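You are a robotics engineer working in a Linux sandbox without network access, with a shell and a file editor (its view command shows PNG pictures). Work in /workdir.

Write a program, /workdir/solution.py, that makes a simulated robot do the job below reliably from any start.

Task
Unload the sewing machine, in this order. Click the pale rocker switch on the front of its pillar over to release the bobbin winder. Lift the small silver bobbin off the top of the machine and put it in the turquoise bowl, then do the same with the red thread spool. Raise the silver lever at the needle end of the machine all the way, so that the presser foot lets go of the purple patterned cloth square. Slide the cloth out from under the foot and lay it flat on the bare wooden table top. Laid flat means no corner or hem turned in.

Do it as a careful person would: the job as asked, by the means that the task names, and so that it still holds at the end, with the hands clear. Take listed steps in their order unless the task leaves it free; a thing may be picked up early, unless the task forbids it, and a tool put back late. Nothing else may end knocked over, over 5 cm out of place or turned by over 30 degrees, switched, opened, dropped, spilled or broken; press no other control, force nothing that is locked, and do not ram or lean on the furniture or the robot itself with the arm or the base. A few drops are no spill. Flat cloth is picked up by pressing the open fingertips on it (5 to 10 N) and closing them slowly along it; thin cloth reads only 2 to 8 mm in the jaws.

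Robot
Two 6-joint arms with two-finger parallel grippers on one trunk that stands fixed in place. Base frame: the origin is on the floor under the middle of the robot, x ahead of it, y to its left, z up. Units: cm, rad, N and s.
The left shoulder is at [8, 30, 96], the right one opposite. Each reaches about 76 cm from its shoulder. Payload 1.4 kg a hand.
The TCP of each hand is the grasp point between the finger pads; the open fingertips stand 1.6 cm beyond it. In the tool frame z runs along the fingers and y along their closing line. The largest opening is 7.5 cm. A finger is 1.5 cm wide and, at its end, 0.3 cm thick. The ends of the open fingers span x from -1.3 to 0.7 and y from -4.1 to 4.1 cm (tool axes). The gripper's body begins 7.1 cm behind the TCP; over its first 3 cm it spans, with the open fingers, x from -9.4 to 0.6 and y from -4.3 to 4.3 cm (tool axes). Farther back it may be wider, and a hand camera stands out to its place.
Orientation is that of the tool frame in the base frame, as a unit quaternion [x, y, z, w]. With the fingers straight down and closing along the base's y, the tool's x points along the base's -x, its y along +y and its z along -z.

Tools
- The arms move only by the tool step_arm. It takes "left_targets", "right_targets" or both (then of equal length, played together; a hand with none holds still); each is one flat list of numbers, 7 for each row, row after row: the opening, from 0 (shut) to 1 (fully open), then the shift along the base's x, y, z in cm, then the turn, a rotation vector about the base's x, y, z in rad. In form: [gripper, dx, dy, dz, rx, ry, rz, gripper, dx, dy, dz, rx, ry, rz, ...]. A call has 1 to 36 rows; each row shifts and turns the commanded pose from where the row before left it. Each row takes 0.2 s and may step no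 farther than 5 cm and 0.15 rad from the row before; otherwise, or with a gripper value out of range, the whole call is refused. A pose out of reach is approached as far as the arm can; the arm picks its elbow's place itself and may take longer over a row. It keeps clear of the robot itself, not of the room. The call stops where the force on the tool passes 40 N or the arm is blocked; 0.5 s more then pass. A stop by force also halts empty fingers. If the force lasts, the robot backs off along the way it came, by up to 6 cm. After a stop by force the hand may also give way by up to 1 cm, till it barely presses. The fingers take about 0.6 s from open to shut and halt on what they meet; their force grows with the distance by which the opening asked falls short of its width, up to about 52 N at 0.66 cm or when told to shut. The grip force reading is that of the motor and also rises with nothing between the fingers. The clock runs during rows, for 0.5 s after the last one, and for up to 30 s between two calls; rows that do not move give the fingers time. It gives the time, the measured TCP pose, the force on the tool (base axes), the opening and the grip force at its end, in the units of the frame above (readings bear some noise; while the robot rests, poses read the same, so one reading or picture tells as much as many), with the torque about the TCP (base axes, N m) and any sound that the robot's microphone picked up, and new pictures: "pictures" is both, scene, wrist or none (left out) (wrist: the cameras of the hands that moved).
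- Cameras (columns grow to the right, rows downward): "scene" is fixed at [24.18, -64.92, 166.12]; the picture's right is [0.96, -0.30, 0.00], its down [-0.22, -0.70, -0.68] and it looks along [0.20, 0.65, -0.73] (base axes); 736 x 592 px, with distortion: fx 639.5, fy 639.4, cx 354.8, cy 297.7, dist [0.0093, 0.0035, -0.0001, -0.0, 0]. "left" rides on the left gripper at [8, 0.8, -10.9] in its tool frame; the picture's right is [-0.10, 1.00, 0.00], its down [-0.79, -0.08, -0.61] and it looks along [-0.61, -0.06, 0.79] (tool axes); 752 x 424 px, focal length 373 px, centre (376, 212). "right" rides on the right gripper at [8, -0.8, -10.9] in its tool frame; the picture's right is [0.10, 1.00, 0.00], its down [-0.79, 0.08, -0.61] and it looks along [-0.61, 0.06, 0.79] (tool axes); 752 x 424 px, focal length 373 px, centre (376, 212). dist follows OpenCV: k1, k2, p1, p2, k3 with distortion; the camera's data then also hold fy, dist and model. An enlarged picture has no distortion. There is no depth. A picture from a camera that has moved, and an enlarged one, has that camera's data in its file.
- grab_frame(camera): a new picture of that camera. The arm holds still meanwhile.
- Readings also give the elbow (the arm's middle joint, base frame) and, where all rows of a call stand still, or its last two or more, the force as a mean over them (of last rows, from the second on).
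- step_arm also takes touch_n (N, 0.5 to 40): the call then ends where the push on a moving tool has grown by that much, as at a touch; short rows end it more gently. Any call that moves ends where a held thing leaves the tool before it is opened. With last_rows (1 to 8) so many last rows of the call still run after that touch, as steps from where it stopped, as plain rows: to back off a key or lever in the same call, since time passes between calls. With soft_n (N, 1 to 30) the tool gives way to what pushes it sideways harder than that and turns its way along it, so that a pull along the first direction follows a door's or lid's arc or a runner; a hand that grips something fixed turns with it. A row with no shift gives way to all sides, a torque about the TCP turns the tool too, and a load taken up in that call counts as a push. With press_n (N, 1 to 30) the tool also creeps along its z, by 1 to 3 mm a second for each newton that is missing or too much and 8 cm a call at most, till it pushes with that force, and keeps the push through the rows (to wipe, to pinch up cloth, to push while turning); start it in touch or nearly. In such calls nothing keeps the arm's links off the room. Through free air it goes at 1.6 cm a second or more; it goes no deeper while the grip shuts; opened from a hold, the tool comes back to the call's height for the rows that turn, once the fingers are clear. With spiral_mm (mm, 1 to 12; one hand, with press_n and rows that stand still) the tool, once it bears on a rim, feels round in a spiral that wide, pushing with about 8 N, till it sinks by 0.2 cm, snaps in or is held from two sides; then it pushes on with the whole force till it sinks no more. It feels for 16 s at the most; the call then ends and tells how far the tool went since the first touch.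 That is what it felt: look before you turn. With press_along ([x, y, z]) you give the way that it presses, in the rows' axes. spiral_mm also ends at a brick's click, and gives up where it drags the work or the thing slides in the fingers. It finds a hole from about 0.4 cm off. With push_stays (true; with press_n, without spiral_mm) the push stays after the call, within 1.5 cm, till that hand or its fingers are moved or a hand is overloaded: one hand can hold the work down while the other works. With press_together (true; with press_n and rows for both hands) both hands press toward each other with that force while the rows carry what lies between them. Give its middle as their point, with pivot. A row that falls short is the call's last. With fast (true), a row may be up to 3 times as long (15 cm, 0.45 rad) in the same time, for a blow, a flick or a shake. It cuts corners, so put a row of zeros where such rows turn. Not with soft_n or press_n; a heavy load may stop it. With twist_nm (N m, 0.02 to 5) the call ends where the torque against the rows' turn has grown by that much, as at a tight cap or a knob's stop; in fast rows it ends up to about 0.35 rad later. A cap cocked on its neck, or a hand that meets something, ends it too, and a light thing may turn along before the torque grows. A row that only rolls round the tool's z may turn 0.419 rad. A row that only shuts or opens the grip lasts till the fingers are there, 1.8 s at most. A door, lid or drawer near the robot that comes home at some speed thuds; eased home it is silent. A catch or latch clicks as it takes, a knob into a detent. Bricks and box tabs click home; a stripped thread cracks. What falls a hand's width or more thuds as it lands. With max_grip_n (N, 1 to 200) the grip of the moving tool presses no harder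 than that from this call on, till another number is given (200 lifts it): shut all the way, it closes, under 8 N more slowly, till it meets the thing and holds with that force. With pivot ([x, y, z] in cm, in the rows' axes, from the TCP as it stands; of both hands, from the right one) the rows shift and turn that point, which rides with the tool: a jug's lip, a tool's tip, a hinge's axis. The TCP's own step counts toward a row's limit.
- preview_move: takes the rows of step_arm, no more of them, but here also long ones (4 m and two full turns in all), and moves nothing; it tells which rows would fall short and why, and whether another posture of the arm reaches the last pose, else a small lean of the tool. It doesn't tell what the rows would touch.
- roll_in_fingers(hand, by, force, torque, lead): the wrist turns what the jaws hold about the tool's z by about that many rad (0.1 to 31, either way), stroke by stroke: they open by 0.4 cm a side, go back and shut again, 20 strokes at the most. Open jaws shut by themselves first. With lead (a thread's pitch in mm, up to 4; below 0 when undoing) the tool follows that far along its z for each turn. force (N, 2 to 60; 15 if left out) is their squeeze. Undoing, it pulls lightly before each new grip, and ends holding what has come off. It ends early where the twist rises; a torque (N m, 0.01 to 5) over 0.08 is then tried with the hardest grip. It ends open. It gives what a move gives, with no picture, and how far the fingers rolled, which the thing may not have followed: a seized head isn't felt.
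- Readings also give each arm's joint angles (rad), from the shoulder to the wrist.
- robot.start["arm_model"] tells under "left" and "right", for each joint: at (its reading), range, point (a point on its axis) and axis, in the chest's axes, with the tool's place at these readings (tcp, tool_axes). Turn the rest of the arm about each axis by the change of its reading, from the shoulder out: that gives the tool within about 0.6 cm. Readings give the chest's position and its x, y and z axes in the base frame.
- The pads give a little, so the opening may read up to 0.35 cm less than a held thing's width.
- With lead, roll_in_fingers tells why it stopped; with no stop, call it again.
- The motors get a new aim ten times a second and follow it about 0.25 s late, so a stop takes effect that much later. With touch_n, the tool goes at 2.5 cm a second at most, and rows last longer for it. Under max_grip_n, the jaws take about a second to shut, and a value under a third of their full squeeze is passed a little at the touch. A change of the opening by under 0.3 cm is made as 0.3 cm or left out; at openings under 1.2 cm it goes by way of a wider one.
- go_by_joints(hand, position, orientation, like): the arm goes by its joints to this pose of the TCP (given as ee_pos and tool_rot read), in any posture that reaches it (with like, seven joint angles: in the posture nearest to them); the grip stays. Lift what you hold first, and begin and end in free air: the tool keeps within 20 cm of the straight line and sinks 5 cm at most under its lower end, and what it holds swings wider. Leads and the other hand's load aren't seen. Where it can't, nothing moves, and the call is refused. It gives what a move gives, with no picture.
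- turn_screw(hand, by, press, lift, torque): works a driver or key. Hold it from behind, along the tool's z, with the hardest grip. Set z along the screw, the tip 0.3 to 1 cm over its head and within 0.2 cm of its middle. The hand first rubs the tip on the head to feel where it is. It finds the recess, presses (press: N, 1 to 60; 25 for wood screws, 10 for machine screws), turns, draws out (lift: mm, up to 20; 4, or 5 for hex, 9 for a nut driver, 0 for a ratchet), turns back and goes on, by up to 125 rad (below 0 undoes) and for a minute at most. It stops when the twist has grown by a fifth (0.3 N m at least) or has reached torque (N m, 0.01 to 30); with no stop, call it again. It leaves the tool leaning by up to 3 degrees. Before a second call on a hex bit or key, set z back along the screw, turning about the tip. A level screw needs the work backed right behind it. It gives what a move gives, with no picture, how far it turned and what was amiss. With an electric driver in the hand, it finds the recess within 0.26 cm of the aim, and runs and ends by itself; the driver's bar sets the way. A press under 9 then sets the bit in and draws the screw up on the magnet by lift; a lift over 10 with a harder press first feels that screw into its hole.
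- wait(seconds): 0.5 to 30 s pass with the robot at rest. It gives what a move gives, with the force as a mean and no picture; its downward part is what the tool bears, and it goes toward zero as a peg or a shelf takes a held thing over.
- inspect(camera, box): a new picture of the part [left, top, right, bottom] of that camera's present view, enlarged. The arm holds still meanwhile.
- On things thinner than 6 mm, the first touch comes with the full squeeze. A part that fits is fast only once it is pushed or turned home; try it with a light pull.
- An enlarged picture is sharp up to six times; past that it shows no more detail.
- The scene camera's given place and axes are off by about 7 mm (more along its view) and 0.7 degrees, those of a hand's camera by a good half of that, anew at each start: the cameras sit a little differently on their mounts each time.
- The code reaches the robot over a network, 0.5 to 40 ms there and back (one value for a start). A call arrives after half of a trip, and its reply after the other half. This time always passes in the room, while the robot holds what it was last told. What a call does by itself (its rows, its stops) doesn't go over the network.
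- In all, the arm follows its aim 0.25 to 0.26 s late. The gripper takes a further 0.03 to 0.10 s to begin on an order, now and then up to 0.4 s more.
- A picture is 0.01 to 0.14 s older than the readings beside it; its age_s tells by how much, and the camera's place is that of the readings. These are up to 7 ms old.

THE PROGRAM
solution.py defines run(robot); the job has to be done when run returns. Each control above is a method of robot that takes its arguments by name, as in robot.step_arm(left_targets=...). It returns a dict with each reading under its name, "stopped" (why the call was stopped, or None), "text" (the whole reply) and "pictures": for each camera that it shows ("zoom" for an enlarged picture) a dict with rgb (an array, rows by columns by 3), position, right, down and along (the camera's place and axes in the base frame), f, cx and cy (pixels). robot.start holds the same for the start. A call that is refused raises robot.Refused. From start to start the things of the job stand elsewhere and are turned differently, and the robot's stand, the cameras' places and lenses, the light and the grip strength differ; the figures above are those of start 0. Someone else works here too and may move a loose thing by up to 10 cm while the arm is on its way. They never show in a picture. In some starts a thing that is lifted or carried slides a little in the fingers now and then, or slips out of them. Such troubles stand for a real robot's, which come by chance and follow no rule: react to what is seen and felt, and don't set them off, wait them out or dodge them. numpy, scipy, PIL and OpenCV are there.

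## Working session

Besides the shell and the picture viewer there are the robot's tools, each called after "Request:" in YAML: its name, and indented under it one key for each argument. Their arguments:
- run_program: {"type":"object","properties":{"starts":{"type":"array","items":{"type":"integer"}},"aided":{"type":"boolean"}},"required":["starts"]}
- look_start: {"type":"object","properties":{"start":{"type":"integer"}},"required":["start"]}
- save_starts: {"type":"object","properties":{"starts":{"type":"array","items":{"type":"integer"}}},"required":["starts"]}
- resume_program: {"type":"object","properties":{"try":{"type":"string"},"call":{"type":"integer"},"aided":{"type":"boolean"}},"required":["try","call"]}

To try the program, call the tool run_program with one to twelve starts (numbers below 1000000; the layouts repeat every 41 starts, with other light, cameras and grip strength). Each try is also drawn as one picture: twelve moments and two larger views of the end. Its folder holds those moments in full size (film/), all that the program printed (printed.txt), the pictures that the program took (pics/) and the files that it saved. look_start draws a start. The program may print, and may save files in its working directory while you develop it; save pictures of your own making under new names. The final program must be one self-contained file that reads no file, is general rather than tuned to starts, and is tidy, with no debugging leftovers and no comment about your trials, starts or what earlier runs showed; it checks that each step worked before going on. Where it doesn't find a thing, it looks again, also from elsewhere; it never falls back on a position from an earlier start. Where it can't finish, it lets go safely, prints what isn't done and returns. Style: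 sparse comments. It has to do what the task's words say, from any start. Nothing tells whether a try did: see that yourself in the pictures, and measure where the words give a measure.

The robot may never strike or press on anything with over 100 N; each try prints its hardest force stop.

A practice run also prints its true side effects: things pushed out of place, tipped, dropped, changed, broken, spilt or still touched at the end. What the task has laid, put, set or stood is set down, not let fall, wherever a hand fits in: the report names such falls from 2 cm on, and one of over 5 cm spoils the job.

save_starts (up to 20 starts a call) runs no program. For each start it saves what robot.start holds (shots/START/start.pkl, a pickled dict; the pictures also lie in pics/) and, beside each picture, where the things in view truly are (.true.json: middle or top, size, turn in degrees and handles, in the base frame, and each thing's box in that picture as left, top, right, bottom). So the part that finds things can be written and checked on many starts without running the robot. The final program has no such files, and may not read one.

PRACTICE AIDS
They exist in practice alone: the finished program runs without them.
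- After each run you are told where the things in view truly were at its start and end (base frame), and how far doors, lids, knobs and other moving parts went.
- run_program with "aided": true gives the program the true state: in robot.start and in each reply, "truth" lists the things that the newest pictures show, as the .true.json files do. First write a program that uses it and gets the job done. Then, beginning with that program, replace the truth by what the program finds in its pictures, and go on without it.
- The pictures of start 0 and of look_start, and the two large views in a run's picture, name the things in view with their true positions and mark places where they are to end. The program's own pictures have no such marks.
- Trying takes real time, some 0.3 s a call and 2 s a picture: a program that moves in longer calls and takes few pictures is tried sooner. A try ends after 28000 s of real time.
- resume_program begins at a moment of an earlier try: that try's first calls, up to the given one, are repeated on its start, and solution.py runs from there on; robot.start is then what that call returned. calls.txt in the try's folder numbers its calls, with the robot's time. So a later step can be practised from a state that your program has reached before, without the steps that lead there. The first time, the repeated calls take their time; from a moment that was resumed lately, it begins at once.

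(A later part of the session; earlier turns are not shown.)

Request:
run_program:
  starts: [1,6,8,14,27,30,40,23]
  aided: true

```text
start 1: the program ran to its end; ended at 153 s after 123 calls; force stops 0; side effects: none; picture: runs/030_start1/film.png
truly, at the start (base frame, cm): bobbin winder clutch middle [76.9, -22.1, 95.0], turned to 16.0 degrees (shut 0.0, open 16.0); bobbin middle [81.0, -20.2, 101.2], turned -135.0 degrees; turquoise bowl middle [62.4, -30.5, 78.5], turned 69.0 degrees; red thread spool middle [75.7, -14.8, 102.4], turned -135.0 degrees; presser foot lever middle [60.4, 2.1, 90.3], turned to 50.0 degrees (shut 0.0, open 50.0); unsewn pot holder middle [62.3, -3.8, 81.8], its own corners [[52.9, -3.5, 81.9], [61.8, -12.7, 81.8], [71.4, -4.3, 81.8], [62.5, 5.0, 81.8]], 100% lying open; mending table top [47.4, 14.8, 76.0], turned -45.0 degrees; iron heat dial middle [52.0, 28.6, 83.9], turned to 0.0 degrees (shut 0.0, open 270.0); iron middle [50.9, 29.7, 83.6], turned -45.0 degrees; iron cord middle [39.4, 52.8, 80.9]; thread tension knob middle [59.9, -4.5, 94.5], turned to 0.0 degrees (shut 0.0, open 240.0); creased tea towel middle [8.7, 40.8, 77.5], its own corners [[-13.3, 44.4, 77.5], [10.4, 20.7, 77.5], [28.8, 36.6, 77.5], [5.0, 60.4, 77.5]], 100% lying open; table ironing board middle [8.5, 41.0, 76.7], turned -45.0 degrees; presser foot middle [63.4, -1.7, 83.7], slid to 1.2 (shut 0.0, open 1.2); stitch length knob middle [76.5, -22.5, 89.0], turned to 0.0 degrees (shut 0.0, open 180.0); sewing machine middle [72.1, -11.3, 88.7], turned -45.0 degrees
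truly, at the end (base frame, cm): bobbin winder clutch middle [76.9, -22.1, 95.1], turned to 0.0 degrees (shut 0.0, open 16.0); bobbin middle [64.2, -29.5, 77.4], turned -82.0 degrees; turquoise bowl middle [62.6, -30.5, 78.5], turned 70.0 degrees; red thread spool middle [62.3, -31.2, 77.9], turned -121.0 degrees; presser foot lever middle [59.9, 2.6, 92.0], turned to 0.0 degrees (shut 0.0, open 50.0); unsewn pot holder middle [45.9, 9.0, 76.4], its own corners [[37.3, 12.7, 76.5], [42.1, 1.3, 76.3], [54.1, 5.1, 76.6], [49.1, 16.8, 76.3]], 100% lying open; mending table top [47.4, 14.8, 76.0], turned -45.0 degrees; iron heat dial middle [52.0, 28.6, 83.9], turned to 0.0 degrees (shut 0.0, open 270.0); thread tension knob middle [59.9, -4.5, 94.5], turned to 0.0 degrees (shut 0.0, open 240.0); iron middle [50.9, 29.7, 83.6], turned -45.0 degrees; presser foot middle [63.4, -1.7, 84.9], slid to 0.0 (shut 0.0, open 1.2); creased tea towel middle [8.7, 40.8, 77.5], its own corners [[-13.3, 44.4, 77.5], [10.4, 20.7, 77.5], [28.8, 36.6, 77.5], [5.0, 60.4, 77.5]], 100% lying open
truly, parts that move: bobbin winder clutch turns from 0 (shut) to 16 (open) degrees: 16 at the start, -0 to 16 on the way, 0 at the end; presser foot lever turns from 0 (shut) to 50 (open) degrees: 50 at the start, -0 to 50 on the way, 0 at the end; iron heat dial turns from 0 (shut) to 270 (open) degrees: 0 at the start, 0 to 0 on the way, 0 at the end; thread tension knob turns from 0 (shut) to 240 (open) degrees: 0 at the start, 0 to 0 on the way, 0 at the end; presser foot slides from 0 (shut) to 12 (open) mm: 12 at the start, 0 to 12 on the way, 0 at the end; stitch length knob turns from 0 (shut) to 180 (open) degrees: 0 at the start, 0 to 0 on the way, 0 at the end; sewing machine flywheel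 turns from 0 (shut) to 360 (open) degrees: -0 at the start, -0 to -0 on the way, 0 at the end; sewing machine crank turns from 0 (shut) to 360 (open) degrees: -0 at the start, -0 to -0 on the way, 0 at the end

start 6: the program ran to its end; ended at 158 s after 134 calls; force stops 0; side effects: none; picture: runs/030_start6/film.png
truly, at the start (base frame, cm): bobbin winder clutch middle [69.9, -7.9, 95.0], turned to 16.0 degrees (shut 0.0, open 16.0); bobbin middle [73.9, -6.0, 101.2], turned -135.0 degrees; turquoise bowl middle [47.4, -9.5, 78.5], turned 124.0 degrees; red thread spool middle [68.6, -0.7, 102.4], turned -135.0 degrees; presser foot lever middle [53.4, 16.2, 90.3], turned to 50.0 degrees (shut 0.0, open 50.0); unsewn pot holder middle [55.2, 10.3, 81.8], its own corners [[45.9, 10.7, 81.9], [54.7, 1.4, 81.8], [64.3, 9.9, 81.8], [55.5, 19.1, 81.8]], 100% lying open; mending table top [40.3, 29.0, 76.0], turned -45.0 degrees; iron heat dial middle [44.9, 42.8, 83.9], turned to 0.0 degrees (shut 0.0, open 270.0); iron middle [43.8, 43.8, 83.6], turned -45.0 degrees; presser foot middle [56.3, 12.5, 83.7], slid to 1.2 (shut 0.0, open 1.2); thread tension knob middle [52.8, 9.7, 94.5], turned to 0.0 degrees (shut 0.0, open 240.0); blue thread spool middle [70.7, -28.3, 78.2], turned -135.0 degrees; stitch length knob middle [69.4, -8.3, 89.0], turned to 0.0 degrees (shut 0.0, open 180.0); sewing machine middle [65.1, 2.8, 88.7], turned -45.0 degrees; iron cord middle [32.4, 66.9, 80.9]; thread drawer middle [69.6, -16.7, 62.8], slid to 0.0 (shut 0.0, open 32.8)
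truly, at the end (base frame, cm): bobbin winder clutch middle [69.9, -7.9, 95.1], turned to 0.0 degrees (shut 0.0, open 16.0); bobbin middle [48.8, -9.0, 77.4], turned -57.0 degrees; turquoise bowl middle [47.8, -9.4, 78.5], turned 123.0 degrees; red thread spool middle [47.2, -9.9, 79.0], turned -100.0 degrees; presser foot lever middle [52.8, 16.8, 92.0], turned to 0.0 degrees (shut 0.0, open 50.0); unsewn pot holder middle [39.8, 23.6, 76.4], its own corners [[31.0, 25.9, 76.9], [37.3, 15.3, 76.3], [48.3, 20.9, 76.3], [42.0, 31.9, 76.3]], 100% lying open; mending table top [40.3, 29.0, 76.0], turned -45.0 degrees; thread tension knob middle [52.8, 9.7, 94.5], turned to 0.0 degrees (shut 0.0, open 240.0); iron heat dial middle [44.9, 42.8, 83.9], turned to 0.0 degrees (shut 0.0, open 270.0); presser foot middle [56.3, 12.5, 84.9], slid to 0.0 (shut 0.0, open 1.2); iron middle [43.8, 43.8, 83.6], turned -45.0 degrees
truly, parts that move: bobbin winder clutch turns from 0 (shut) to 16 (open) degrees: 16 at the start, -0 to 16 on the way, 0 at the end; presser foot lever turns from 0 (shut) to 50 (open) degrees: 50 at the start, -0 to 50 on the way, 0 at the end; iron heat dial turns from 0 (shut) to 270 (open) degrees: 0 at the start, 0 to 0 on the way, 0 at the end; presser foot slides from 0 (shut) to 12 (open) mm: 12 at the start, 0 to 12 on the way, 0 at the end; thread tension knob turns from 0 (shut) to 240 (open) degrees: 0 at the start, 0 to 0 on the way, 0 at the end; stitch length knob turns from 0 (shut) to 180 (open) degrees: 0 at the start, 0 to 0 on the way, 0 at the end; thread drawer slides from 0 (shut) to 328 (open) mm: 0 at the start, 0 to 0 on the way, 0 at the end; sewing machine flywheel turns from 0 (shut) to 360 (open) degrees: -0 at the start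, -0 to -0 on the way, -0 at the end

start 8: the program ran to its end; ended at 155 s after 119 calls; force stops 1, the hardest at 40 N; side effects: none; picture: runs/030_start8/film.png
truly, at the start (base frame, cm): bobbin winder clutch middle [62.8, -7.9, 95.0], turned to 16.0 degrees (shut 0.0, open 16.0); bobbin middle [66.8, -6.0, 101.2], turned -135.0 degrees; turquoise bowl middle [51.1, -19.8, 78.5], turned 33.0 degrees; red thread spool middle [61.5, -0.7, 102.4], turned -135.0 degrees; presser foot lever middle [46.3, 16.2, 90.3], turned to 50.0 degrees (shut 0.0, open 50.0); unsewn pot holder middle [48.2, 10.3, 81.8], its own corners [[38.8, 10.7, 81.9], [47.7, 1.4, 81.8], [57.2, 9.9, 81.8], [48.4, 19.1, 81.8]], 100% lying open; mending table top [33.2, 29.0, 76.0], turned -45.0 degrees; iron heat dial middle [37.8, 42.8, 83.9], turned to 0.0 degrees (shut 0.0, open 270.0); iron middle [36.8, 43.8, 83.6], turned -45.0 degrees; presser foot middle [49.2, 12.5, 83.7], slid to 1.2 (shut 0.0, open 1.2); thread tension knob middle [45.7, 9.7, 94.5], turned to 0.0 degrees (shut 0.0, open 240.0); blue thread spool middle [63.6, -28.3, 78.2], turned -135.0 degrees; stitch length knob middle [62.4, -8.3, 89.0], turned to 0.0 degrees (shut 0.0, open 180.0); sewing machine middle [58.0, 2.8, 88.7], turned -45.0 degrees; thread drawer middle [62.5, -16.7, 62.8], slid to 0.0 (shut 0.0, open 32.8); sewing machine flywheel middle [70.4, -9.5, 96.5], turned to -0.0 degrees (shut 0.0, open 360.0)
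truly, at the end (base frame, cm): bobbin winder clutch middle [62.8, -7.9, 95.1], turned to 0.0 degrees (shut 0.0, open 16.0); turquoise bowl middle [51.1, -19.8, 78.5], turned 33.0 degrees; red thread spool middle [50.9, -20.1, 78.9], turned -127.0 degrees; presser foot lever middle [45.8, 16.8, 92.0], turned to 0.0 degrees (shut 0.0, open 50.0); unsewn pot holder middle [31.9, 24.0, 76.4], its own corners [[22.8, 25.9, 76.6], [29.7, 15.7, 76.3], [40.7, 21.8, 76.3], [33.5, 32.3, 76.3]], 100% lying open; mending table top [33.2, 29.0, 76.0], turned -45.0 degrees; iron heat dial middle [37.8, 42.8, 83.9], turned to 0.0 degrees (shut 0.0, open 270.0); iron middle [36.8, 43.8, 83.6], turned -45.0 degrees; thread tension knob middle [45.7, 9.7, 94.5], turned to 0.0 degrees (shut 0.0, open 240.0); presser foot middle [49.2, 12.5, 84.9], slid to 0.0 (shut 0.0, open 1.2); iron cord middle [25.3, 66.9, 80.9]; sewing machine middle [58.0, 2.8, 88.7], turned -45.0 degrees; creased tea towel middle [-5.4, 54.9, 77.5], its own corners [[-27.4, 58.5, 77.5], [-3.7, 34.8, 77.5], [14.7, 50.7, 77.5], [-9.1, 74.5, 77.5]], 100% lying open; table ironing board middle [-5.7, 55.2, 76.7], turned -45.0 degrees
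truly, parts that move: bobbin winder clutch turns from 0 (shut) to 16 (open) degrees: 16 at the start, 0 to 16 on the way, 0 at the end; presser foot lever turns from 0 (shut) to 50 (open) degrees: 50 at the start, -0 to 50 on the way, 0 at the end; iron heat dial turns from 0 (shut) to 270 (open) degrees: 0 at the start, 0 to 0 on the way, 0 at the end; presser foot slides from 0 (shut) to 12 (open) mm: 12 at the start, 0 to 12 on the way, 0 at the end; thread tension knob turns from 0 (shut) to 240 (open) degrees: 0 at the start, 0 to 0 on the way, 0 at the end; stitch length knob turns from 0 (shut) to 180 (open) degrees: 0 at the start, 0 to 0 on the way, 0 at the end; thread drawer slides from 0 (shut) to 328 (open) mm: 0 at the start, 0 to 0 on the way, 0 at the end; sewing machine flywheel turns from 0 (shut) to 360 (open) degrees: -0 at the start, -0 to -0 on the way, -0 at the end

start 14: the program ran to its end; ended at 8 s after 4 calls; force stops 0; side effects: none; picture: runs/030_start14/film.png
truly, at the start (base frame, cm): bobbin winder clutch middle [69.9, -15.0, 95.0], turned to 16.0 degrees (shut 0.0, open 16.0); bobbin middle [73.9, -13.1, 101.2], turned -135.0 degrees; turquoise bowl middle [61.0, -27.9, 78.5], turned 105.0 degrees; red thread spool middle [68.6, -7.8, 102.4], turned -135.0 degrees; presser foot lever middle [53.4, 9.1, 90.3], turned to 50.0 degrees (shut 0.0, open 50.0); unsewn pot holder middle [55.2, 3.2, 81.8], its own corners [[45.9, 3.6, 81.9], [54.7, -5.6, 81.8], [64.3, 2.8, 81.8], [55.5, 12.0, 81.8]], 100% lying open; mending table top [40.3, 21.9, 76.0], turned -45.0 degrees; iron heat dial middle [44.9, 35.7, 83.9], turned to 0.0 degrees (shut 0.0, open 270.0); iron middle [43.8, 36.8, 83.6], turned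 -45.0 degrees; presser foot middle [56.3, 5.4, 83.7], slid to 1.2 (shut 0.0, open 1.2); thread tension knob middle [52.8, 2.6, 94.5], turned to 0.0 degrees (shut 0.0, open 240.0); iron cord middle [32.4, 59.9, 80.9]; blue thread spool middle [70.7, -35.4, 78.2], turned -135.0 degrees; stitch length knob middle [69.4, -15.4, 89.0], turned to 0.0 degrees (shut 0.0, open 180.0); sewing machine middle [65.1, -4.2, 88.7], turned -45.0 degrees; iron plug middle [34.5, 67.0, 99.0], turned -45.0 degrees
truly, at the end (base frame, cm): bobbin winder clutch middle [69.9, -15.0, 95.0], turned to 16.0 degrees (shut 0.0, open 16.0); bobbin middle [73.9, -13.1, 101.2], turned -135.0 degrees; turquoise bowl middle [61.0, -27.9, 78.5], turned 105.0 degrees; red thread spool middle [68.6, -7.8, 102.4], turned -135.0 degrees; presser foot lever middle [53.4, 9.1, 90.3], turned to 50.0 degrees (shut 0.0, open 50.0); unsewn pot holder middle [55.2, 3.2, 81.8], its own corners [[45.9, 3.6, 81.9], [54.7, -5.6, 81.8], [64.3, 2.8, 81.8], [55.5, 12.0, 81.8]], 100% lying open; mending table top [40.3, 21.9, 76.0], turned -45.0 degrees; iron heat dial middle [44.9, 35.7, 83.9], turned to 0.0 degrees (shut 0.0, open 270.0); iron middle [43.8, 36.8, 83.6], turned -45.0 degrees; iron plug middle [34.5, 67.0, 99.0], turned -45.0 degrees; iron cord middle [32.4, 59.9, 80.9]; creased tea towel middle [1.6, 47.9, 77.5], its own corners [[-20.4, 51.4, 77.5], [3.3, 27.7, 77.5], [21.7, 43.7, 77.5], [-2.0, 67.4, 77.5]], 100% lying open; table ironing board middle [1.4, 48.1, 76.7], turned -45.0 degrees
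truly, parts that move: bobbin winder clutch turns from 0 (shut) to 16 (open) degrees: 16 at the start, 16 to 16 on the way, 16 at the end; presser foot lever turns from 0 (shut) to 50 (open) degrees: 50 at the start, 50 to 50 on the way, 50 at the end; iron heat dial turns from 0 (shut) to 270 (open) degrees: 0 at the start, 0 to 0 on the way, 0 at the end; presser foot slides from 0 (shut) to 12 (open) mm: 12 at the start, 12 to 12 on the way, 12 at the end; thread tension knob turns from 0 (shut) to 240 (open) degrees: 0 at the start, 0 to 0 on the way, 0 at the end; stitch length knob turns from 0 (shut) to 180 (open) degrees: 0 at the start, 0 to 0 on the way, 0 at the end
FAILED Unfinished('the sewing machine was not found')

start 27: the program ran to its end; ended at 65 s after 54 calls; force stops 0; side effects: none; picture: runs/030_start27/film.png
truly, at the start (base frame, cm): bobbin winder clutch middle [69.9, -22.1, 95.0], turned to 16.0 degrees (shut 0.0, open 16.0); bobbin middle [73.9, -20.2, 101.2], turned -135.0 degrees; turquoise bowl middle [61.8, -33.9, 78.5], turned 144.0 degrees; red thread spool middle [68.6, -14.8, 102.4], turned -135.0 degrees; unsewn pot holder middle [55.2, -3.8, 81.8], its own corners [[45.9, -3.5, 81.9], [54.7, -12.7, 81.8], [64.3, -4.3, 81.8], [55.5, 5.0, 81.8]], 100% lying open; mending table top [40.3, 14.8, 76.0], turned -45.0 degrees; iron heat dial middle [44.9, 28.6, 83.9], turned to 0.0 degrees (shut 0.0, open 270.0); iron middle [43.8, 29.7, 83.6], turned -45.0 degrees; iron cord middle [32.4, 52.8, 80.9]; thread tension knob middle [52.8, -4.5, 94.5], turned to 0.0 degrees (shut 0.0, open 240.0); stitch length knob middle [69.4, -22.5, 89.0], turned to 0.0 degrees (shut 0.0, open 180.0); sewing machine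 middle [65.1, -11.3, 88.7], turned -45.0 degrees; creased tea towel middle [1.6, 40.8, 77.5], its own corners [[-20.4, 44.4, 77.5], [3.3, 20.7, 77.5], [21.7, 36.6, 77.5], [-2.0, 60.4, 77.5]], 100% lying open; presser foot middle [56.3, -1.7, 83.7], slid to 1.2 (shut 0.0, open 1.2); table ironing board middle [1.4, 41.0, 76.7], turned -45.0 degrees; blue thread spool middle [70.7, -42.4, 78.2], turned -135.0 degrees
truly, at the end (base frame, cm): bobbin winder clutch middle [69.9, -22.1, 95.1], turned to 0.0 degrees (shut 0.0, open 16.0); bobbin middle [41.1, -13.8, 77.0], turned -74.0 degrees; turquoise bowl middle [61.8, -34.0, 78.5], turned 144.0 degrees; red thread spool middle [68.6, -14.8, 102.4], turned -135.0 degrees; unsewn pot holder middle [55.2, -3.8, 81.8], its own corners [[45.9, -3.5, 81.9], [54.8, -12.7, 81.8], [64.3, -4.3, 81.8], [55.5, 5.0, 81.8]], 100% lying open; mending table top [40.3, 14.8, 76.0], turned -45.0 degrees; stitch length knob middle [69.4, -22.5, 89.0], turned to 0.0 degrees (shut 0.0, open 180.0); sewing machine flywheel middle [77.4, -23.7, 96.5], turned to -0.0 degrees (shut 0.0, open 360.0); sewing machine crank middle [82.0, -28.3, 91.2], turned to -0.0 degrees (shut 0.0, open 360.0); sewing machine middle [65.1, -11.3, 88.7], turned -45.0 degrees; blue thread spool middle [70.7, -42.4, 78.2], turned -135.0 degrees; iron plug middle [34.5, 60.0, 99.0], turned -45.0 degrees; iron heat dial middle [44.9, 28.6, 83.9], turned to 0.0 degrees (shut 0.0, open 270.0); iron cord middle [32.4, 52.8, 80.9]; presser foot middle [56.3, -1.7, 83.7], slid to 1.2 (shut 0.0, open 1.2); iron middle [43.8, 29.7, 83.6], turned -45.0 degrees
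truly, parts that move: bobbin winder clutch turns from 0 (shut) to 16 (open) degrees: 16 at the start, 0 to 16 on the way, 0 at the end; iron heat dial turns from 0 (shut) to 270 (open) degrees: 0 at the start, 0 to 0 on the way, 0 at the end; thread tension knob turns from 0 (shut) to 240 (open) degrees: 0 at the start, 0 to 0 on the way, 0 at the end; stitch length knob turns from 0 (shut) to 180 (open) degrees: 0 at the start, 0 to 0 on the way, 0 at the end; presser foot slides from 0 (shut) to 12 (open) mm: 12 at the start, 12 to 12 on the way, 12 at the end; sewing machine flywheel turns from 0 (shut) to 360 (open) degrees: -0 at the start, -0 to -0 on the way, -0 at the end; sewing machine crank turns from 0 (shut) to 360 (open) degrees: -0 at the start, -0 to -0 on the way, -0 at the end; presser foot lever turns from 0 (shut) to 50 (open) degrees: 50 at the start, 50 to 50 on the way, 50 at the end
FAILED Slipped()

start 30: the program ran to its end; ended at 150 s after 122 calls; force stops 0; side effects: none; picture: runs/030_start30/film.png
truly, at the start (base frame, cm): bobbin winder clutch middle [48.8, -50.0, 95.0], turned to 16.0 degrees (shut 0.0, open 16.0); bobbin middle [53.0, -51.5, 101.2], turned -180.0 degrees; turquoise bowl middle [32.2, -49.4, 78.5], turned -97.0 degrees; red thread spool middle [53.0, -44.0, 102.4], turned -180.0 degrees; presser foot lever middle [54.2, -21.3, 90.3], turned to 50.0 degrees (shut 0.0, open 50.0); unsewn pot holder middle [51.4, -26.8, 81.8], its own corners [[45.0, -19.9, 81.9], [44.7, -32.7, 81.8], [57.4, -33.5, 81.8], [57.7, -20.7, 81.8]], 100% lying open; mending table top [54.0, -3.0, 76.0], turned -90.0 degrees; creased tea towel middle [45.0, 42.7, 77.5], its own corners [[32.0, 60.8, 77.5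], [32.0, 27.2, 77.5], [56.2, 25.5, 77.5], [56.3, 59.1, 77.5]], 100% lying open; table ironing board middle [45.0, 43.0, 76.7], turned -90.0 degrees; blue thread spool middle [35.0, -65.0, 78.2], turned -180.0 degrees; stitch length knob middle [48.2, -50.0, 89.0], turned to 0.0 degrees (shut 0.0, open 180.0); sewing machine crank middle [53.0, -63.0, 91.2], turned to -0.0 degrees (shut 0.0, open 360.0); thread drawer middle [42.4, -56.0, 62.8], slid to 0.0 (shut 0.0, open 32.8); iron cord middle [75.2, 29.4, 80.9]; sewing machine flywheel middle [53.0, -56.5, 96.5], turned to -0.0 degrees (shut 0.0, open 360.0); iron heat dial middle [67.0, 3.5, 83.9], turned to 0.0 degrees (shut 0.0, open 270.0)
truly, at the end (base frame, cm): bobbin winder clutch middle [48.8, -50.0, 95.1], turned to 0.0 degrees (shut 0.0, open 16.0); bobbin middle [33.5, -51.6, 77.4], turned -161.0 degrees; turquoise bowl middle [32.5, -49.8, 78.5], turned -96.0 degrees; red thread spool middle [32.6, -49.5, 77.9], turned -85.0 degrees; presser foot lever middle [54.2, -20.5, 92.0], turned to 0.0 degrees (shut 0.0, open 50.0); unsewn pot holder middle [49.2, -6.8, 76.4], its own corners [[45.6, 1.5, 77.1], [41.1, -8.6, 76.3], [51.8, -15.4, 76.4], [57.0, -3.8, 76.3]], 100% lying open; mending table top [54.0, -3.0, 76.0], turned -90.0 degrees; stitch length knob middle [48.2, -50.0, 89.0], turned to 0.0 degrees (shut 0.0, open 180.0); sewing machine flywheel middle [53.0, -56.5, 96.5], turned to 0.0 degrees (shut 0.0, open 360.0); blue thread spool middle [35.0, -65.0, 78.2], turned -180.0 degrees; iron heat dial middle [67.0, 3.5, 83.9], turned to 0.0 degrees (shut 0.0, open 270.0); sewing machine crank middle [53.0, -63.0, 91.2], turned to 0.0 degrees (shut 0.0, open 360.0); thread tension knob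 middle [49.2, -25.5, 94.5], turned to 0.0 degrees (shut 0.0, open 240.0); iron middle [67.0, 5.0, 83.6], turned -90.0 degrees; sewing machine middle [53.0, -39.0, 88.7], turned -90.0 degrees; presser foot middle [53.6, -26.0, 84.9], slid to 0.0 (shut 0.0, open 1.2)
truly, parts that move: bobbin winder clutch turns from 0 (shut) to 16 (open) degrees: 16 at the start, -0 to 16 on the way, 0 at the end; presser foot lever turns from 0 (shut) to 50 (open) degrees: 50 at the start, -0 to 50 on the way, 0 at the end; stitch length knob turns from 0 (shut) to 180 (open) degrees: 0 at the start, 0 to 0 on the way, 0 at the end; sewing machine crank turns from 0 (shut) to 360 (open) degrees: -0 at the start, -0 to -0 on the way, 0 at the end; thread drawer slides from 0 (shut) to 328 (open) mm: 0 at the start, 0 to 0 on the way, 0 at the end; sewing machine flywheel turns from 0 (shut) to 360 (open) degrees: -0 at the start, -0 to -0 on the way, 0 at the end; iron heat dial turns from 0 (shut) to 270 (open) degrees: 0 at the start, 0 to 0 on the way, 0 at the end; thread tension knob turns from 0 (shut) to 240 (open) degrees: 0 at the start, 0 to 0 on the way, 0 at the end

start 40: the program ran to its end; ended at 351 s after 325 calls; force stops 38, the hardest at 40 N; side effects: sewer is still touched; bobbin was let fall 5 cm into its place; picture: runs/030_start40/film.png
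truly, at the start (base frame, cm): bobbin winder clutch middle [76.9, -15.0, 95.0], turned to 16.0 degrees (shut 0.0, open 16.0); bobbin middle [81.0, -13.1, 101.2], turned -135.0 degrees; turquoise bowl middle [61.9, -19.6, 78.5], turned 35.0 degrees; red thread spool middle [75.7, -7.8, 102.4], turned -135.0 degrees; presser foot lever middle [60.4, 9.1, 90.3], turned to 50.0 degrees (shut 0.0, open 50.0); unsewn pot holder middle [62.3, 3.2, 81.8], its own corners [[52.9, 3.6, 81.9], [61.8, -5.6, 81.8], [71.4, 2.8, 81.8], [62.5, 12.0, 81.8]], 100% lying open; mending table top [47.4, 21.9, 76.0], turned -45.0 degrees; iron heat dial middle [52.0, 35.7, 83.9], turned to 0.0 degrees (shut 0.0, open 270.0); iron middle [50.9, 36.8, 83.6], turned -45.0 degrees; iron cord middle [39.4, 59.9, 80.9]; presser foot middle [63.4, 5.4, 83.7], slid to 1.2 (shut 0.0, open 1.2); thread tension knob middle [59.9, 2.6, 94.5], turned to 0.0 degrees (shut 0.0, open 240.0); creased tea towel middle [8.7, 47.9, 77.5], its own corners [[-13.3, 51.4, 77.5], [10.4, 27.7, 77.5], [28.8, 43.7, 77.5], [5.0, 67.4, 77.5]], 100% lying open; table ironing board middle [8.5, 48.1, 76.7], turned -45.0 degrees; stitch length knob middle [76.5, -15.4, 89.0], turned to 0.0 degrees (shut 0.0, open 180.0); blue thread spool middle [77.8, -35.4, 78.2], turned -135.0 degrees
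truly, at the end (base frame, cm): bobbin winder clutch middle [76.9, -15.0, 95.1], turned to 0.0 degrees (shut 0.0, open 16.0); turquoise bowl middle [58.7, -19.9, 78.5], turned 26.0 degrees; red thread spool middle [75.7, -7.8, 102.4], turned -135.0 degrees; presser foot lever middle [60.4, 9.1, 90.3], turned to 50.0 degrees (shut 0.0, open 50.0); unsewn pot holder middle [62.3, 3.2, 81.8], its own corners [[52.9, 3.6, 81.9], [61.8, -5.6, 81.8], [71.4, 2.8, 81.8], [62.5, 12.0, 81.8]], 100% lying open; mending table top [47.4, 21.9, 76.0], turned -45.0 degrees; sewing machine middle [72.1, -4.2, 88.7], turned -45.0 degrees; stitch length knob middle [76.5, -15.4, 89.0], turned to 0.0 degrees (shut 0.0, open 180.0); thread drawer middle [76.7, -23.8, 62.8], slid to 0.0 (shut 0.0, open 32.8); blue thread spool middle [77.8, -35.4, 78.2], turned -135.0 degrees; presser foot middle [63.4, 5.4, 83.7], slid to 1.2 (shut 0.0, open 1.2); thread tension knob middle [59.9, 2.6, 94.5], turned to 0.0 degrees (shut 0.0, open 240.0); sewing machine flywheel middle [84.5, -16.6, 96.5], turned to -0.0 degrees (shut 0.0, open 360.0); sewing machine crank middle [89.1, -21.2, 91.2], turned to -0.0 degrees (shut 0.0, open 360.0); button drawer middle [76.7, -23.8, 47.8], slid to 0.0 (shut 0.0, open 32.8); iron heat dial middle [52.0, 35.7, 83.9], turned to 0.0 degrees (shut 0.0, open 270.0)
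truly, parts that move: bobbin winder clutch turns from 0 (shut) to 16 (open) degrees: 16 at the start, 0 to 16 on the way, 0 at the end; presser foot lever turns from 0 (shut) to 50 (open) degrees: 50 at the start, 50 to 50 on the way, 50 at the end; iron heat dial turns from 0 (shut) to 270 (open) degrees: 0 at the start, 0 to 0 on the way, 0 at the end; presser foot slides from 0 (shut) to 12 (open) mm: 12 at the start, 12 to 12 on the way, 12 at the end; thread tension knob turns from 0 (shut) to 240 (open) degrees: 0 at the start, 0 to 0 on the way, 0 at the end; stitch length knob turns from 0 (shut) to 180 (open) degrees: 0 at the start, 0 to 0 on the way, 0 at the end; sewing machine flywheel turns from 0 (shut) to 360 (open) degrees: -0 at the start, -0 to -0 on the way, -0 at the end; sewing machine crank turns from 0 (shut) to 360 (open) degrees: -0 at the start, -0 to -0 on the way, -0 at the end
FAILED Unfinished('the spool could not be gripped')

start 23: the program ran to its end; ended at 140 s after 110 calls; force stops 0; side effects: none; picture: runs/030_start23/film.png
truly, at the start (base frame, cm): bobbin winder clutch middle [58.8, -30.0, 95.0], turned to 16.0 degrees (shut 0.0, open 16.0); bobbin middle [63.0, -31.5, 101.2], turned -180.0 degrees; turquoise bowl middle [44.0, -27.6, 78.5], turned -78.0 degrees; red thread spool middle [63.0, -24.0, 102.4], turned -180.0 degrees; presser foot lever middle [64.2, -1.3, 90.3], turned to 50.0 degrees (shut 0.0, open 50.0); unsewn pot holder middle [61.4, -6.8, 81.8], its own corners [[55.0, 0.1, 81.9], [54.7, -12.7, 81.8], [67.4, -13.5, 81.8], [67.7, -0.7, 81.8]], 100% lying open; stitch length knob middle [58.2, -30.0, 89.0], turned to 0.0 degrees (shut 0.0, open 180.0); blue thread spool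 middle [45.0, -45.0, 78.2], turned -180.0 degrees; sewing machine flywheel middle [63.0, -36.5, 96.5], turned to -0.0 degrees (shut 0.0, open 360.0); sewing machine middle [63.0, -19.0, 88.7], turned -90.0 degrees; thread drawer middle [52.4, -36.0, 62.8], slid to 0.0 (shut 0.0, open 32.8); thread tension knob middle [59.2, -5.5, 94.5], turned to 0.0 degrees (shut 0.0, open 240.0); presser foot middle [63.6, -6.0, 83.7], slid to 1.2 (shut 0.0, open 1.2); creased tea towel middle [55.0, 62.7, 77.5], its own corners [[42.0, 80.8, 77.5], [42.0, 47.2, 77.5], [66.2, 45.5, 77.5], [66.3, 79.1, 77.5]], 100% lying open; table ironing board middle [55.0, 63.0, 76.7], turned -90.0 degrees; iron middle [77.0, 25.0, 83.6], turned -90.0 degrees
truly, at the end (base frame, cm): bobbin winder clutch middle [58.8, -30.0, 95.1], turned to 0.0 degrees (shut 0.0, open 16.0); turquoise bowl middle [44.0, -27.6, 78.5], turned -78.0 degrees; red thread spool middle [42.9, -27.6, 78.6], turned -109.0 degrees; presser foot lever middle [64.2, -0.5, 91.9], turned to 2.0 degrees (shut 0.0, open 50.0); unsewn pot holder middle [60.6, 14.0, 76.4], its own corners [[55.8, 22.1, 76.6], [53.1, 10.3, 76.3], [65.0, 6.0, 76.4], [67.7, 18.2, 76.3]], 100% lying open; mending table top [64.0, 17.0, 76.0], turned -90.0 degrees; iron heat dial middle [77.0, 23.5, 83.9], turned to 0.0 degrees (shut 0.0, open 270.0); iron middle [77.0, 25.0, 83.6], turned -90.0 degrees; thread tension knob middle [59.2, -5.5, 94.5], turned to 0.0 degrees (shut 0.0, open 240.0); blue thread spool middle [45.0, -45.0, 78.2], turned -180.0 degrees; presser foot middle [63.6, -6.0, 84.9], slid to 0.05 (shut 0.0, open 1.2); sewing machine crank middle [63.0, -43.0, 91.2], turned to -0.0 degrees (shut 0.0, open 360.0); sewing machine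 flywheel middle [63.0, -36.5, 96.5], turned to -0.0 degrees (shut 0.0, open 360.0); stitch length knob middle [58.2, -30.0, 89.0], turned to 0.0 degrees (shut 0.0, open 180.0); table ironing board middle [55.0, 63.0, 76.7], turned -90.0 degrees
truly, parts that move: bobbin winder clutch turns from 0 (shut) to 16 (open) degrees: 16 at the start, -0 to 16 on the way, 0 at the end; presser foot lever turns from 0 (shut) to 50 (open) degrees: 50 at the start, -0 to 50 on the way, 2 at the end; stitch length knob turns from 0 (shut) to 180 (open) degrees: 0 at the start, 0 to 0 on the way, 0 at the end; sewing machine flywheel turns from 0 (shut) to 360 (open) degrees: -0 at the start, -0 to -0 on the way, -0 at the end; thread drawer slides from 0 (shut) to 328 (open) mm: 0 at the start, 0 to 0 on the way, 0 at the end; thread tension knob turns from 0 (shut) to 240 (open) degrees: 0 at the start, 0 to 0 on the way, 0 at the end; presser foot slides from 0 (shut) to 12 (open) mm: 12 at the start, 0 to 12 on the way, 0.5 at the end; button drawer slides from 0 (shut) to 328 (open) mm: 0 at the start, 0 to 0 on the way, 0 at the end
```

```bash
cd /workdir && echo == 27; grep -av "  err " runs/030_start27/dev.txt | sed -n '/STATE rocker/,$p' | cut -c1-220 | tail -32; echo == 8; grep -a -B6 -A4 "stopped in" runs/030_start8/dev.txt | grep -av "  err "| cut -c1-260
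```

```text
== 27
  look v12 q 0.36 moved [ 0.13 -0.16 -0.16] drift [ 0.08 -2.52 -0.51] skew [-1.39 -1.45  0.6 ] at [12.48 -0.3  26.84]
t32.7 r 3 d [-0.14  0.05 -0.76] 2  -> [12.3  -0.42 26.12] pitch 6 w 3.6 g 0.1 F [ 1.34  0.93 -0.1 ] 
  look v13 q 0.48 moved [ 0.01 -0.09  0.  ] drift [ 0.08 -2.61 -0.5 ] skew [-1.16 -1.37  0.59] at [12.31 -0.51 26.13]
t35.5 r 3 d [0. 0. 0.] 0 {'max_grip_n': 25} -> [12.31 -0.49 26.11] pitch 7 w 0.0 g 0.1 F [-2.1  -3.41 -0.8 ] 
t36.8 r 3 d [0. 0. 0.] 0  -> [12.3  -0.48 26.11] pitch 7 w 3.6 g 0.0 F [-2.25 -2.42 -1.2 ] 
t37.9 r 3 d [0.08 0.03 0.15] 1  -> [12.31 -0.37 26.19] pitch 6 w 3.6 g 0.0 F [-0.13 -1.56  0.8 ] 
t39.0 r 3 d [-0.08 -0.04 -0.38] 1  -> [12.32 -0.36 25.97] pitch 7 w 3.6 g 0.1 F [0.85 0.43 1.2 ] 
  look v14 q 0.53 moved [-0.01 -0.02  0.  ] drift [ 0.08 -2.63 -0.5 ] skew [-0.99 -1.39  0.61] at [12.31 -0.38 25.97]
t41.8 r 3 d [0. 0. 0.] 0 {'max_grip_n': 25} -> [12.3  -0.38 25.96] pitch 7 w 0.0 g 0.1 F [1.62 1.49 0.9 ] 
t43.1 r 3 d [0. 0. 0.] 0  -> [12.35 -0.38 25.94] pitch 7 w 3.6 g 0.0 F [2.18 1.78 1.2 ] 
t44.2 r 3 d [-0.05  0.04 -0.4 ] 1  -> [12.33 -0.43 25.62] pitch 7 w 3.6 g 0.0 F [2.68 1.71 1.3 ] 
t45.4 r 3 d [ 0.4  -0.21 -0.93] 4  -> [12.3  -0.18 25.6 ] pitch 5 w 3.6 g 0.1 F [0.7  0.57 2.3 ] 
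t46.5 r 3 d [ 0.1  -0.22  0.93] 1  -> [12.51 -0.28 25.72] pitch 5 w 3.6 g 0.0 F [-1.13  0.42 -0.4 ] 
  look v15 q 0.61 moved [-0.25  0.16 -0.02] drift [-0.17 -2.47 -0.52] skew [-0.85 -1.42  0.57] at [12.26 -0.12 25.7 ]
t49.3 r 3 d [0. 0. 0.] 0 {'max_grip_n': 25} -> [12.35 -0.15 25.7 ] pitch 5 w 0.0 g 0.0 F [-2.18 -1.92 -0.3 ] 
t50.8 r 3 d [0. 0. 0.] 0  -> [12.37 -0.17 25.7 ] pitch 5 w 3.6 g 0.0 F [-2.18 -2.2   0.2 ] 
t51.9 r 3 d [-0.23  0.   -0.48] 1  -> [12.34 -0.24 25.38] pitch 5 w 3.6 g 0.0 F [1.12 2.13 1.4 ] 
  look v16 q 0.63 moved [ 0.07 -0.03  0.02] drift [-0.11 -2.49 -0.49] skew [-0.82 -1.45  0.51] at [12.4  -0.26 25.41]
t54.8 r 3 d [0. 0. 0.] 0 {'max_grip_n': 25} -> [12.42 -0.22 25.55] pitch 5 w 0.08 g 0.1 F [-1.26 -1.7   0.  ] 
t56.1 r 3 d [0. 0. 0.] 0  -> [12.46 -0.29 25.41] pitch 5 w 3.56 g 0.0 F [1.55 1.14 0.7 ] 
  look v17 q 0.63 moved [ 0.02 -0.01 -0.01] drift [-0.09 -2.5  -0.51] skew [-0.75 -1.46  0.49] at [12.48 -0.3  25.39]
t58.1 r 3 d [0. 0. 0.] 0 {'max_grip_n': 25} -> [12.39 -0.26 25.37] pitch 5 w 1.92 g 21.2 F [2.04 1.92 1.4 ] 
=== STATE gripped time 58.1 2.6
t59.8 r 6 d [0.29 0.04 2.85] 4  -> [12.43 -0.22 25.61] pitch 5 w 1.92 g 21.2 F [-0.07  0.07 -1.7 ] 
t61.5 r 6 d [0.11 0.03 2.89] 4 {'press_n': 4.0, 'press_along': [0.0, 0.0, 1.0]} -> [12.68  0.16 30.31] pitch -1 w 1.92 g 21.7 F [-4.29 -3.63 -2.9 ] 
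  TRUTH bobbin [12.8   0.35 30.  ] {'tilt': 5} 
  chose (np.float64(0.2515367067340011), (np.float64(-49.709913322122794), 60))
t64.8 r 17 d [-15.3  -13.63 -19.62] 68  -> [ 10.5  -15.94  21.78] pitch 35 w 0.0 g 42.7 F [-0.85 -0.57  0.6 ] stopped in row 10 (right hand): the held thing left the tool; the commanded pose is now the measured one heard
FAILED Slipped()
  TRUTH bobbin [-15.2  -18.74   1.  ] {'tilt': 90} 
  TRUTH red thread spool [ 4.95  0.   26.4 ] {'tilt': 0} 
  TRUTH turquoise bowl [ 13.72 -18.38   2.5 ] {'tilt': 0} 
== 8
t19.5 r 3 d [-0.04 -0.32 -0.1 ] 1  -> [10.6  -7.13 20.1 ] pitch 0 w 0.0 g 44.7 F [-0.14 -1.7   0.3 ] 
  look v7 q 0.60 moved [ 0.11  0.05 -0.  ] drift [-0.6  -0.83  0.13] skew [0.73 0.2  4.12] at [10.71 -7.08 20.09]
t21.3 r 6 d [ 0.95  0.96 -0.12] 0  -> [10.96 -6.07 20.21] pitch -0 w 0.0 g 44.6 F [-2.7  -8.48  1.4 ] 
t23.0 r 6 d [0.16 0.56 1.01] 2  -> [10.89 -5.91 20.34] pitch -0 w 0.0 g 44.4 F [-2.77 -9.4   1.6 ] 
t24.7 r 6 d [0.12 0.54 0.99] 2  -> [11.23 -5.98 20.42] pitch -0 w 0.0 g 0.1 F [ 0.21 -0.35 -0.9 ] stopped in row 6 (right hand): the force on the tool passed its limit at 40 N (the readings are from after the stop); the commanded pose is now the measured one h
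t26.4 r 6 d [-0.28 -1.1  -2.01] 4  -> [11.34 -6.48 19.2 ] pitch 2 w 0.0 g 0.0 F [-0.21  2.05  1.  ] 
t27.7 r 4 d [-3.82 -2.21  1.91] 3  -> [ 10.14 -10.95  19.69] pitch 1 w 0.0 g 0.0 F [ 0.64  3.32 -2.7 ] 
t28.8 r 3 d [-0.04  0.67  0.11] 1  -> [  9.78 -10.8   19.71] pitch 1 w 0.0 g 0.1 F [ 0.21  0.21 -2.4 ] 
```

```bash
cd /workdir && echo == 40; grep -av "  err " runs/030_start40/dev.txt | sed -n '/STATE rocker/,$p' | cut -c1-210 | head -48; echo == 23; grep -av "  err " runs/030_start23/dev.txt | sed -n '/STATE lever gripped/,/STATE lever time/p' | cut -c1-170 | head -14; grep -a "CLOTH\|TRUTH unsewn" runs/030_start{1,6,8,30,23}/dev.txt | grep -a "CLOTH" | cut -c1-200
```

```text
== 40
=== STATE rocker time 26.9 2.8
  chose (np.float64(-0.059482165741414586), (-28, -5))
t29.2 r 7 d [2.39 3.1  5.61] 13  -> [ 9.06 -6.57 26.95] pitch -6 w 3.6 g 0.0 F [-4.3  -6.16  0.9 ] 
  look v10 q 0.49 moved [0.27 0.11 0.34] drift [-0.98  1.04  1.03] skew [ 1.6  -2.68 -3.28] at [ 9.32 -6.46 27.3 ]
t30.9 r 5 d [ 3.58  1.38 -0.76] 1  -> [10.96 -3.   26.49] pitch -5 w 3.6 g 0.0 F [-4.79 -6.94  0.9 ] 
t32.0 r 3 d [ 0.02 -0.    1.28] 2  -> [10.99 -2.87 27.18] pitch -6 w 3.6 g 0.0 F [-2.61 -4.04 -0.2 ] 
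t33.2 r 3 d [-0.12 -0.19 -0.38] 1  -> [11.01 -2.97 26.85] pitch -5 w 3.6 g 0.1 F [-0.21 -0.78 -0.4 ] 
  look v11 q 0.45 moved [ 0.01  0.02 -0.14] drift [-0.97  1.06  0.89] skew [ 0.95 -3.09 -2.98] at [11.02 -2.95 26.71]
t34.7 r 4 d [ 2.62  0.97 -0.75] 1  -> [12.34 -0.62 25.38] pitch -4 w 3.6 g 0.2 F [ 1.27  1.13 -0.9 ] 
t35.9 r 3 d [-0.19  0.14  3.45] 3  -> [11.85 -0.72 31.23] pitch -10 w 3.6 g 0.1 F [-2.33 -3.33  0.7 ] 
t37.4 r 5 d [ 0.24 -0.3  -3.4 ] 4  -> [12.14 -0.51 22.68] pitch -1 w 3.6 g 0.1 F [ 2.19  3.19 -3.9 ] 
t38.3 r 5 d [-0.1   0.    5.64] 6  -> [12.18 -0.39 25.32] pitch -5 w 3.6 g 0.1 F [-0.92  0.07 -0.6 ] 
   TEXT ['right hand out of reach, approached as far as the arm can: row 1 (row 1: the arm is stretched; short by 1.3 cm and 0.017 rad)']
t39.6 r 4 d [-0.13 -0.12  1.9 ] 1  -> [12.02 -0.73 28.56] pitch -6 w 3.6 g 0.1 F [-2.18 -3.89  1.1 ] 
t41.0 r 4 d [ 0.19 -0.   -2.06] 1  -> [12.21 -0.5  22.9 ] pitch -1 w 3.6 g 0.0 F [ 3.6   4.75 -3.3 ] 
  look v12 q 0.06 moved [0. 0. 0.] drift [-0.97  1.06  0.89] skew [ 0.95 -3.09 -2.98] at [12.21 -0.5  22.9 ]
t42.4 r 5 d [-0.21  0.11  6.12] 6  -> [12.11 -0.53 26.93] pitch -5 w 3.6 g 0.0 F [ 1.27  1.98 -3.2 ] 
   TEXT ['right hand out of reach, approached as far as the arm can: row 2 (row 2: the arm is stretched; short by 2.2 cm and 0.035 rad)']
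  look v13 q 0.53 moved [0.15 0.27 0.37] drift [-0.82  1.33  1.26] skew [ 0.38 -2.81 -2.81] at [12.26 -0.26 27.3 ]
t43.7 r 3 d [-0.05 -0.17 -0.73] 2  -> [12.32 -0.47 27.42] pitch -4 w 3.6 g 0.1 F [ 0.28 -0.99 -1.6 ] 
t44.8 r 3 d [-0.23  0.31 -0.06] 1  -> [12.03 -0.41 27.26] pitch -4 w 3.6 g 0.1 F [ 2.12  2.69 -1.3 ] 
t46.0 r 3 d [ 0.03 -0.05 -1.46] 2  -> [12.1  -0.55 26.64] pitch -2 w 3.6 g 0.1 F [ 0.21 -0.49 -0.3 ] 
t47.1 r 3 d [ 0.21  0.05 -1.51] 1  -> [12.23 -0.51 26.7 ] pitch -3 w 3.6 g 0.1 F [0.78 0.36 0.8 ] 
  look v14 q 0.55 moved [-0.04 -0.51 -0.42] drift [-0.86  0.82  0.83] skew [ 0.43 -2.64 -2.68] at [12.19 -1.02 26.27]
t48.5 r 3 d [0.3  0.22 0.69] 4  -> [12.18 -0.66 28.68] pitch -8 w 3.6 g 0.1 F [-1.62 -4.32  2.9 ] 
t49.8 r 4 d [-0.06 -0.06 -1.13] 2  -> [12.29 -0.58 24.22] pitch -3 w 3.6 g 0.1 F [ 1.41  3.26 -1.2 ] 
t51.2 r 4 d [-0.34  0.26  5.07] 5  -> [12.01 -0.75 28.31] pitch -6 w 3.6 g 0.0 F [ 2.53  5.38 -3.6 ] 
t52.5 r 4 d [ 0.17 -0.02 -2.2 ] 2  -> [11.93 -0.68 28.03] pitch -6 w 3.6 g 0.1 F [-3.45 -5.31  0.5 ] 
t53.7 r 3 d [ 0.26 -0.37 -2.04] 1  -> [12.29 -0.52 23.52] pitch -3 w 3.6 g 0.1 F [ 4.23  6.66 -2.2 ] 
t55.2 r 5 d [-0.3   0.32  2.92] 2  -> [11.96 -0.66 27.95] pitch -6 w 3.6 g 0.1 F [-0.57  0.14 -0.7 ] 
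  look v15 q 0.43 moved [-0.04 -0.01 -0.02] drift [-0.9   0.81  0.81] skew [ 0.47 -2.62 -2.71] at [11.91 -0.67 27.93]
t56.6 r 3 d [ 0.22 -0.35 -1.94] 2  -> [12.16 -0.74 27.55] pitch -6 w 3.6 g 0.1 F [-3.39 -3.83  0.7 ] 
t57.7 r 3 d [-0.07  0.37 -1.58] 2  -> [12.02 -0.52 25.07] pitch -4 w 3.6 g 0.1 F [1.27 1.13 0.4 ] 
t59.1 r 4 d [-0.06 -0.31  1.7 ] 2  -> [12.14 -0.67 25.38] pitch -4 w 3.6 g 0.1 F [-0.35  0.49  0.  ] 
t60.2 r 3 d [-0.11  0.25  1.38] 1  -> [11.91 -0.64 27.28] pitch -6 w 3.6 g 0.0 F [-0.85 -1.27 -0.7 ] 
t61.4 r 3 d [ 0.28 -0.38 -2.14] 2  -> [12.12 -0.81 25.7 ] pitch -5 w 3.6 g 0.0 F [-5.43 -8.28 -1.2 ] 
t62.5 r 3 d [0.06 0.26 0.75] 1  -> [12.02 -0.68 27.88] pitch -7 w 3.6 g 0.0 F [-2.54 -3.97  0.7 ] 
  look v16 q 0.41 moved [0.24 0.36 0.11] drift [-0.66  1.16  0.92] skew [ 0.71 -2.36 -2.68] at [12.26 -0.32 27.99]
t64.1 r 4 d [-0.15 -0.11  0.62] 1  -> [12.36 -0.31 26.86] pitch -5 w 3.6 g 0.0 F [-0.21 -0.5  -1.  ] 
t65.2 r 3 d [-0.18  0.1  -0.83] 2  -> [12.12 -0.41 27.21] pitch -4 w 3.6 g 0.1 F [-2.89 -5.17 -0.3 ] 
t66.4 r 3 d [-0.25  0.07 -0.41] 2  -> [12.1  -0.61 25.36] pitch -1 w 3.6 g 0.0 F [-0.71 -0.28 -1.5 ] 
t67.5 r 3 d [ 0.38 -0.16  0.42] 4  -> [12.33 -0.35 26.32] pitch -5 w 3.6 g 0.0 F [-0.98 -2.55  0.5 ] 
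t68.7 r 3 d [-0.09  0.1  -0.61] 1  -> [12.15 -0.34 25.86] pitch -4 w 3.6 g 0.1 F [ 0.07 -1.34 -1.3 ] 
t69.8 r 3 d [ 0.16 -0.08 -0.72] 0  -> [12.29 -0.29 25.97] pitch -5 w 3.6 g 0.1 F [-1.27 -2.55  0.2 ] 
  look v17 q 0.54 moved [-0.35 -0.33 -0.05] drift [-1.01  0.84  0.87] skew [ 0.04 -2.49 -2.45] at [11.95 -0.61 25.92]
t71.2 r 3 d [ 0.4  -0.18 -2.18] 2  -> [12.29 -0.33 24.5 ] pitch -5 w 3.6 g 0.2 F [-2.68 -4.67  0.9 ] 
t72.7 r 5 d [-0.51  0.01  5.62] 3  -> [11.88 -0.9  26.85] pitch -3 w 3.6 g 0.0 F [-1.62 -1.91 -1.9 ] 
t73.9 r 3 d [ 0.44 -0.01 -0.38] 2  -> [12.18 -0.56 27.47] pitch -7 w 3.6 g 0.1 F [ 2.89  2.91 -1.5 ] 
== 23
=== STATE lever gripped time 85.8 2.8
t88.9 r 13 d [-0.02  1.32  2.8 ] 50  -> [-20.14   0.71  15.66] pitch 5 w 0.99 g 34.5 F [-1.22  2.59  0.2 ] 
   angle 4.908970953538594 M [-0.16 -0.12 -0.01]
t90.6 r 6 d [ 0.04 -0.17 -0.5 ] 3  -> [-20.13   0.74  15.8 ] pitch 6 w 0.99 g 34.2 F [-0.9   0.49  1.3 ] 
   angle 1.4988330224265312 M [-0.2  -0.16  0.08]
t92.3 r 6 d [-0.02 -0.03 -0.18] 4  -> [-20.13   0.73  15.93] pitch 5 w 0.99 g 33.9 F [ 0.91 -0.59  2.2 ] 
   angle -0.8166575567389526 M [-0.11 -0.42 -0.01]
t94.1 r 6 d [-0.01 -0.02 -0.07] 3  -> [-20.12   0.73  15.93] pitch 5 w 0.99 g 35.4 F [1.5  0.31 2.5 ] 
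   angle -1.8499761190048127 M [-0.09 -0.69  0.12]
t95.4 r 3 d [0. 0. 0.] 0  -> [-20.06   0.73  16.1 ] pitch 5 w 3.01 g 0.0 F [ 1.2  -0.19  3.3 ] 
t97.1 r 6 d [-3.9   3.32  2.41] 7  -> [-23.01  -3.43  16.17] pitch 5 w 3.01 g 0.1 F [ 1.09  1.31 -1.9 ] 
  look v37 q 0.85 moved [ 0.26  0.26 -0.07] drift [ 1.53 -1.49  0.01] skew [-0.96 -0.97  0.18] at [-22.75  -3.17  16.1 ]
  TRUTH presser foot lever [-18.5   1.2  15.9] {'now': 2.0} 
  TRUTH presser foot [-13.    0.6   8.9] {'now': 0.05} 
runs/030_start1/dev.txt:  CLOTH [[-6.7, -8.3, 6.2], [-5.5, 2.9, 6.2], [-18.5, 4.4, 6.2], [-19.3, -8.3, 6.0]] sides [12.66 11.24 13.02 12.7 ]
runs/030_start1/dev.txt:  CLOTH [[-35.9, 3.5, 0.7], [-41.6, -7.6, 0.7], [-30.4, -12.2, 0.7], [-24.5, -1.0, 0.7]] sides [12.32 12.44 12.17 12.7 ]
runs/030_start6/dev.txt:  CLOTH [[-6.6, -8.2, 6.2], [-7.4, 4.9, 6.2], [-18.5, 4.2, 6.2], [-19.2, -8.5, 6.0]] sides [12.56 13.19 11.08 12.73]
runs/030_start6/dev.txt:  CLOTH [[-40.5, -7.8, 0.7], [-28.9, -11.0, 0.7], [-24.8, 0.6, 0.7], [-37.0, 4.0, 0.7]] sides [12.38 12.04 12.26 12.67]
runs/030_start8/dev.txt:  CLOTH [[-6.6, -8.4, 6.2], [-5.9, 4.0, 6.2], [-18.2, 4.5, 6.2], [-19.2, -8.5, 6.0]] sides [12.58 12.4  12.32 12.97]
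runs/030_start8/dev.txt:  CLOTH [[-37.9, 3.4, 0.7], [-41.3, -8.6, 0.7], [-29.4, -10.8, 0.7], [-25.9, 1.3, 0.7]] sides [12.22 12.46 12.08 12.54]
runs/030_start30/dev.txt:  CLOTH [[-6.6, -8.3, 6.2], [-5.7, 4.0, 6.2], [-18.4, 4.3, 6.2], [-19.2, -8.4, 6.0]] sides [12.58 12.36 12.71 12.73]
runs/030_start30/dev.txt:  CLOTH [[-40.4, -7.4, 0.7], [-30.8, -11.9, 0.7], [-23.7, -1.3, 0.7], [-35.4, 3.6, 0.7]] sides [12.   10.55 12.76 12.65]
runs/030_start23/dev.txt:  CLOTH [[-18.3, 4.3, 6.2], [-19.1, -8.5, 6.1], [-6.8, -8.4, 6.2], [-5.8, 3.9, 6.2]] sides [12.55 12.82 12.34 12.35]
runs/030_start23/dev.txt:  CLOTH [[-41.3, -7.8, 0.7], [-29.7, -10.4, 0.7], [-25.0, 1.2, 0.7], [-37.5, 3.8, 0.7]] sides [12.24 11.87 12.5  12.79]
```

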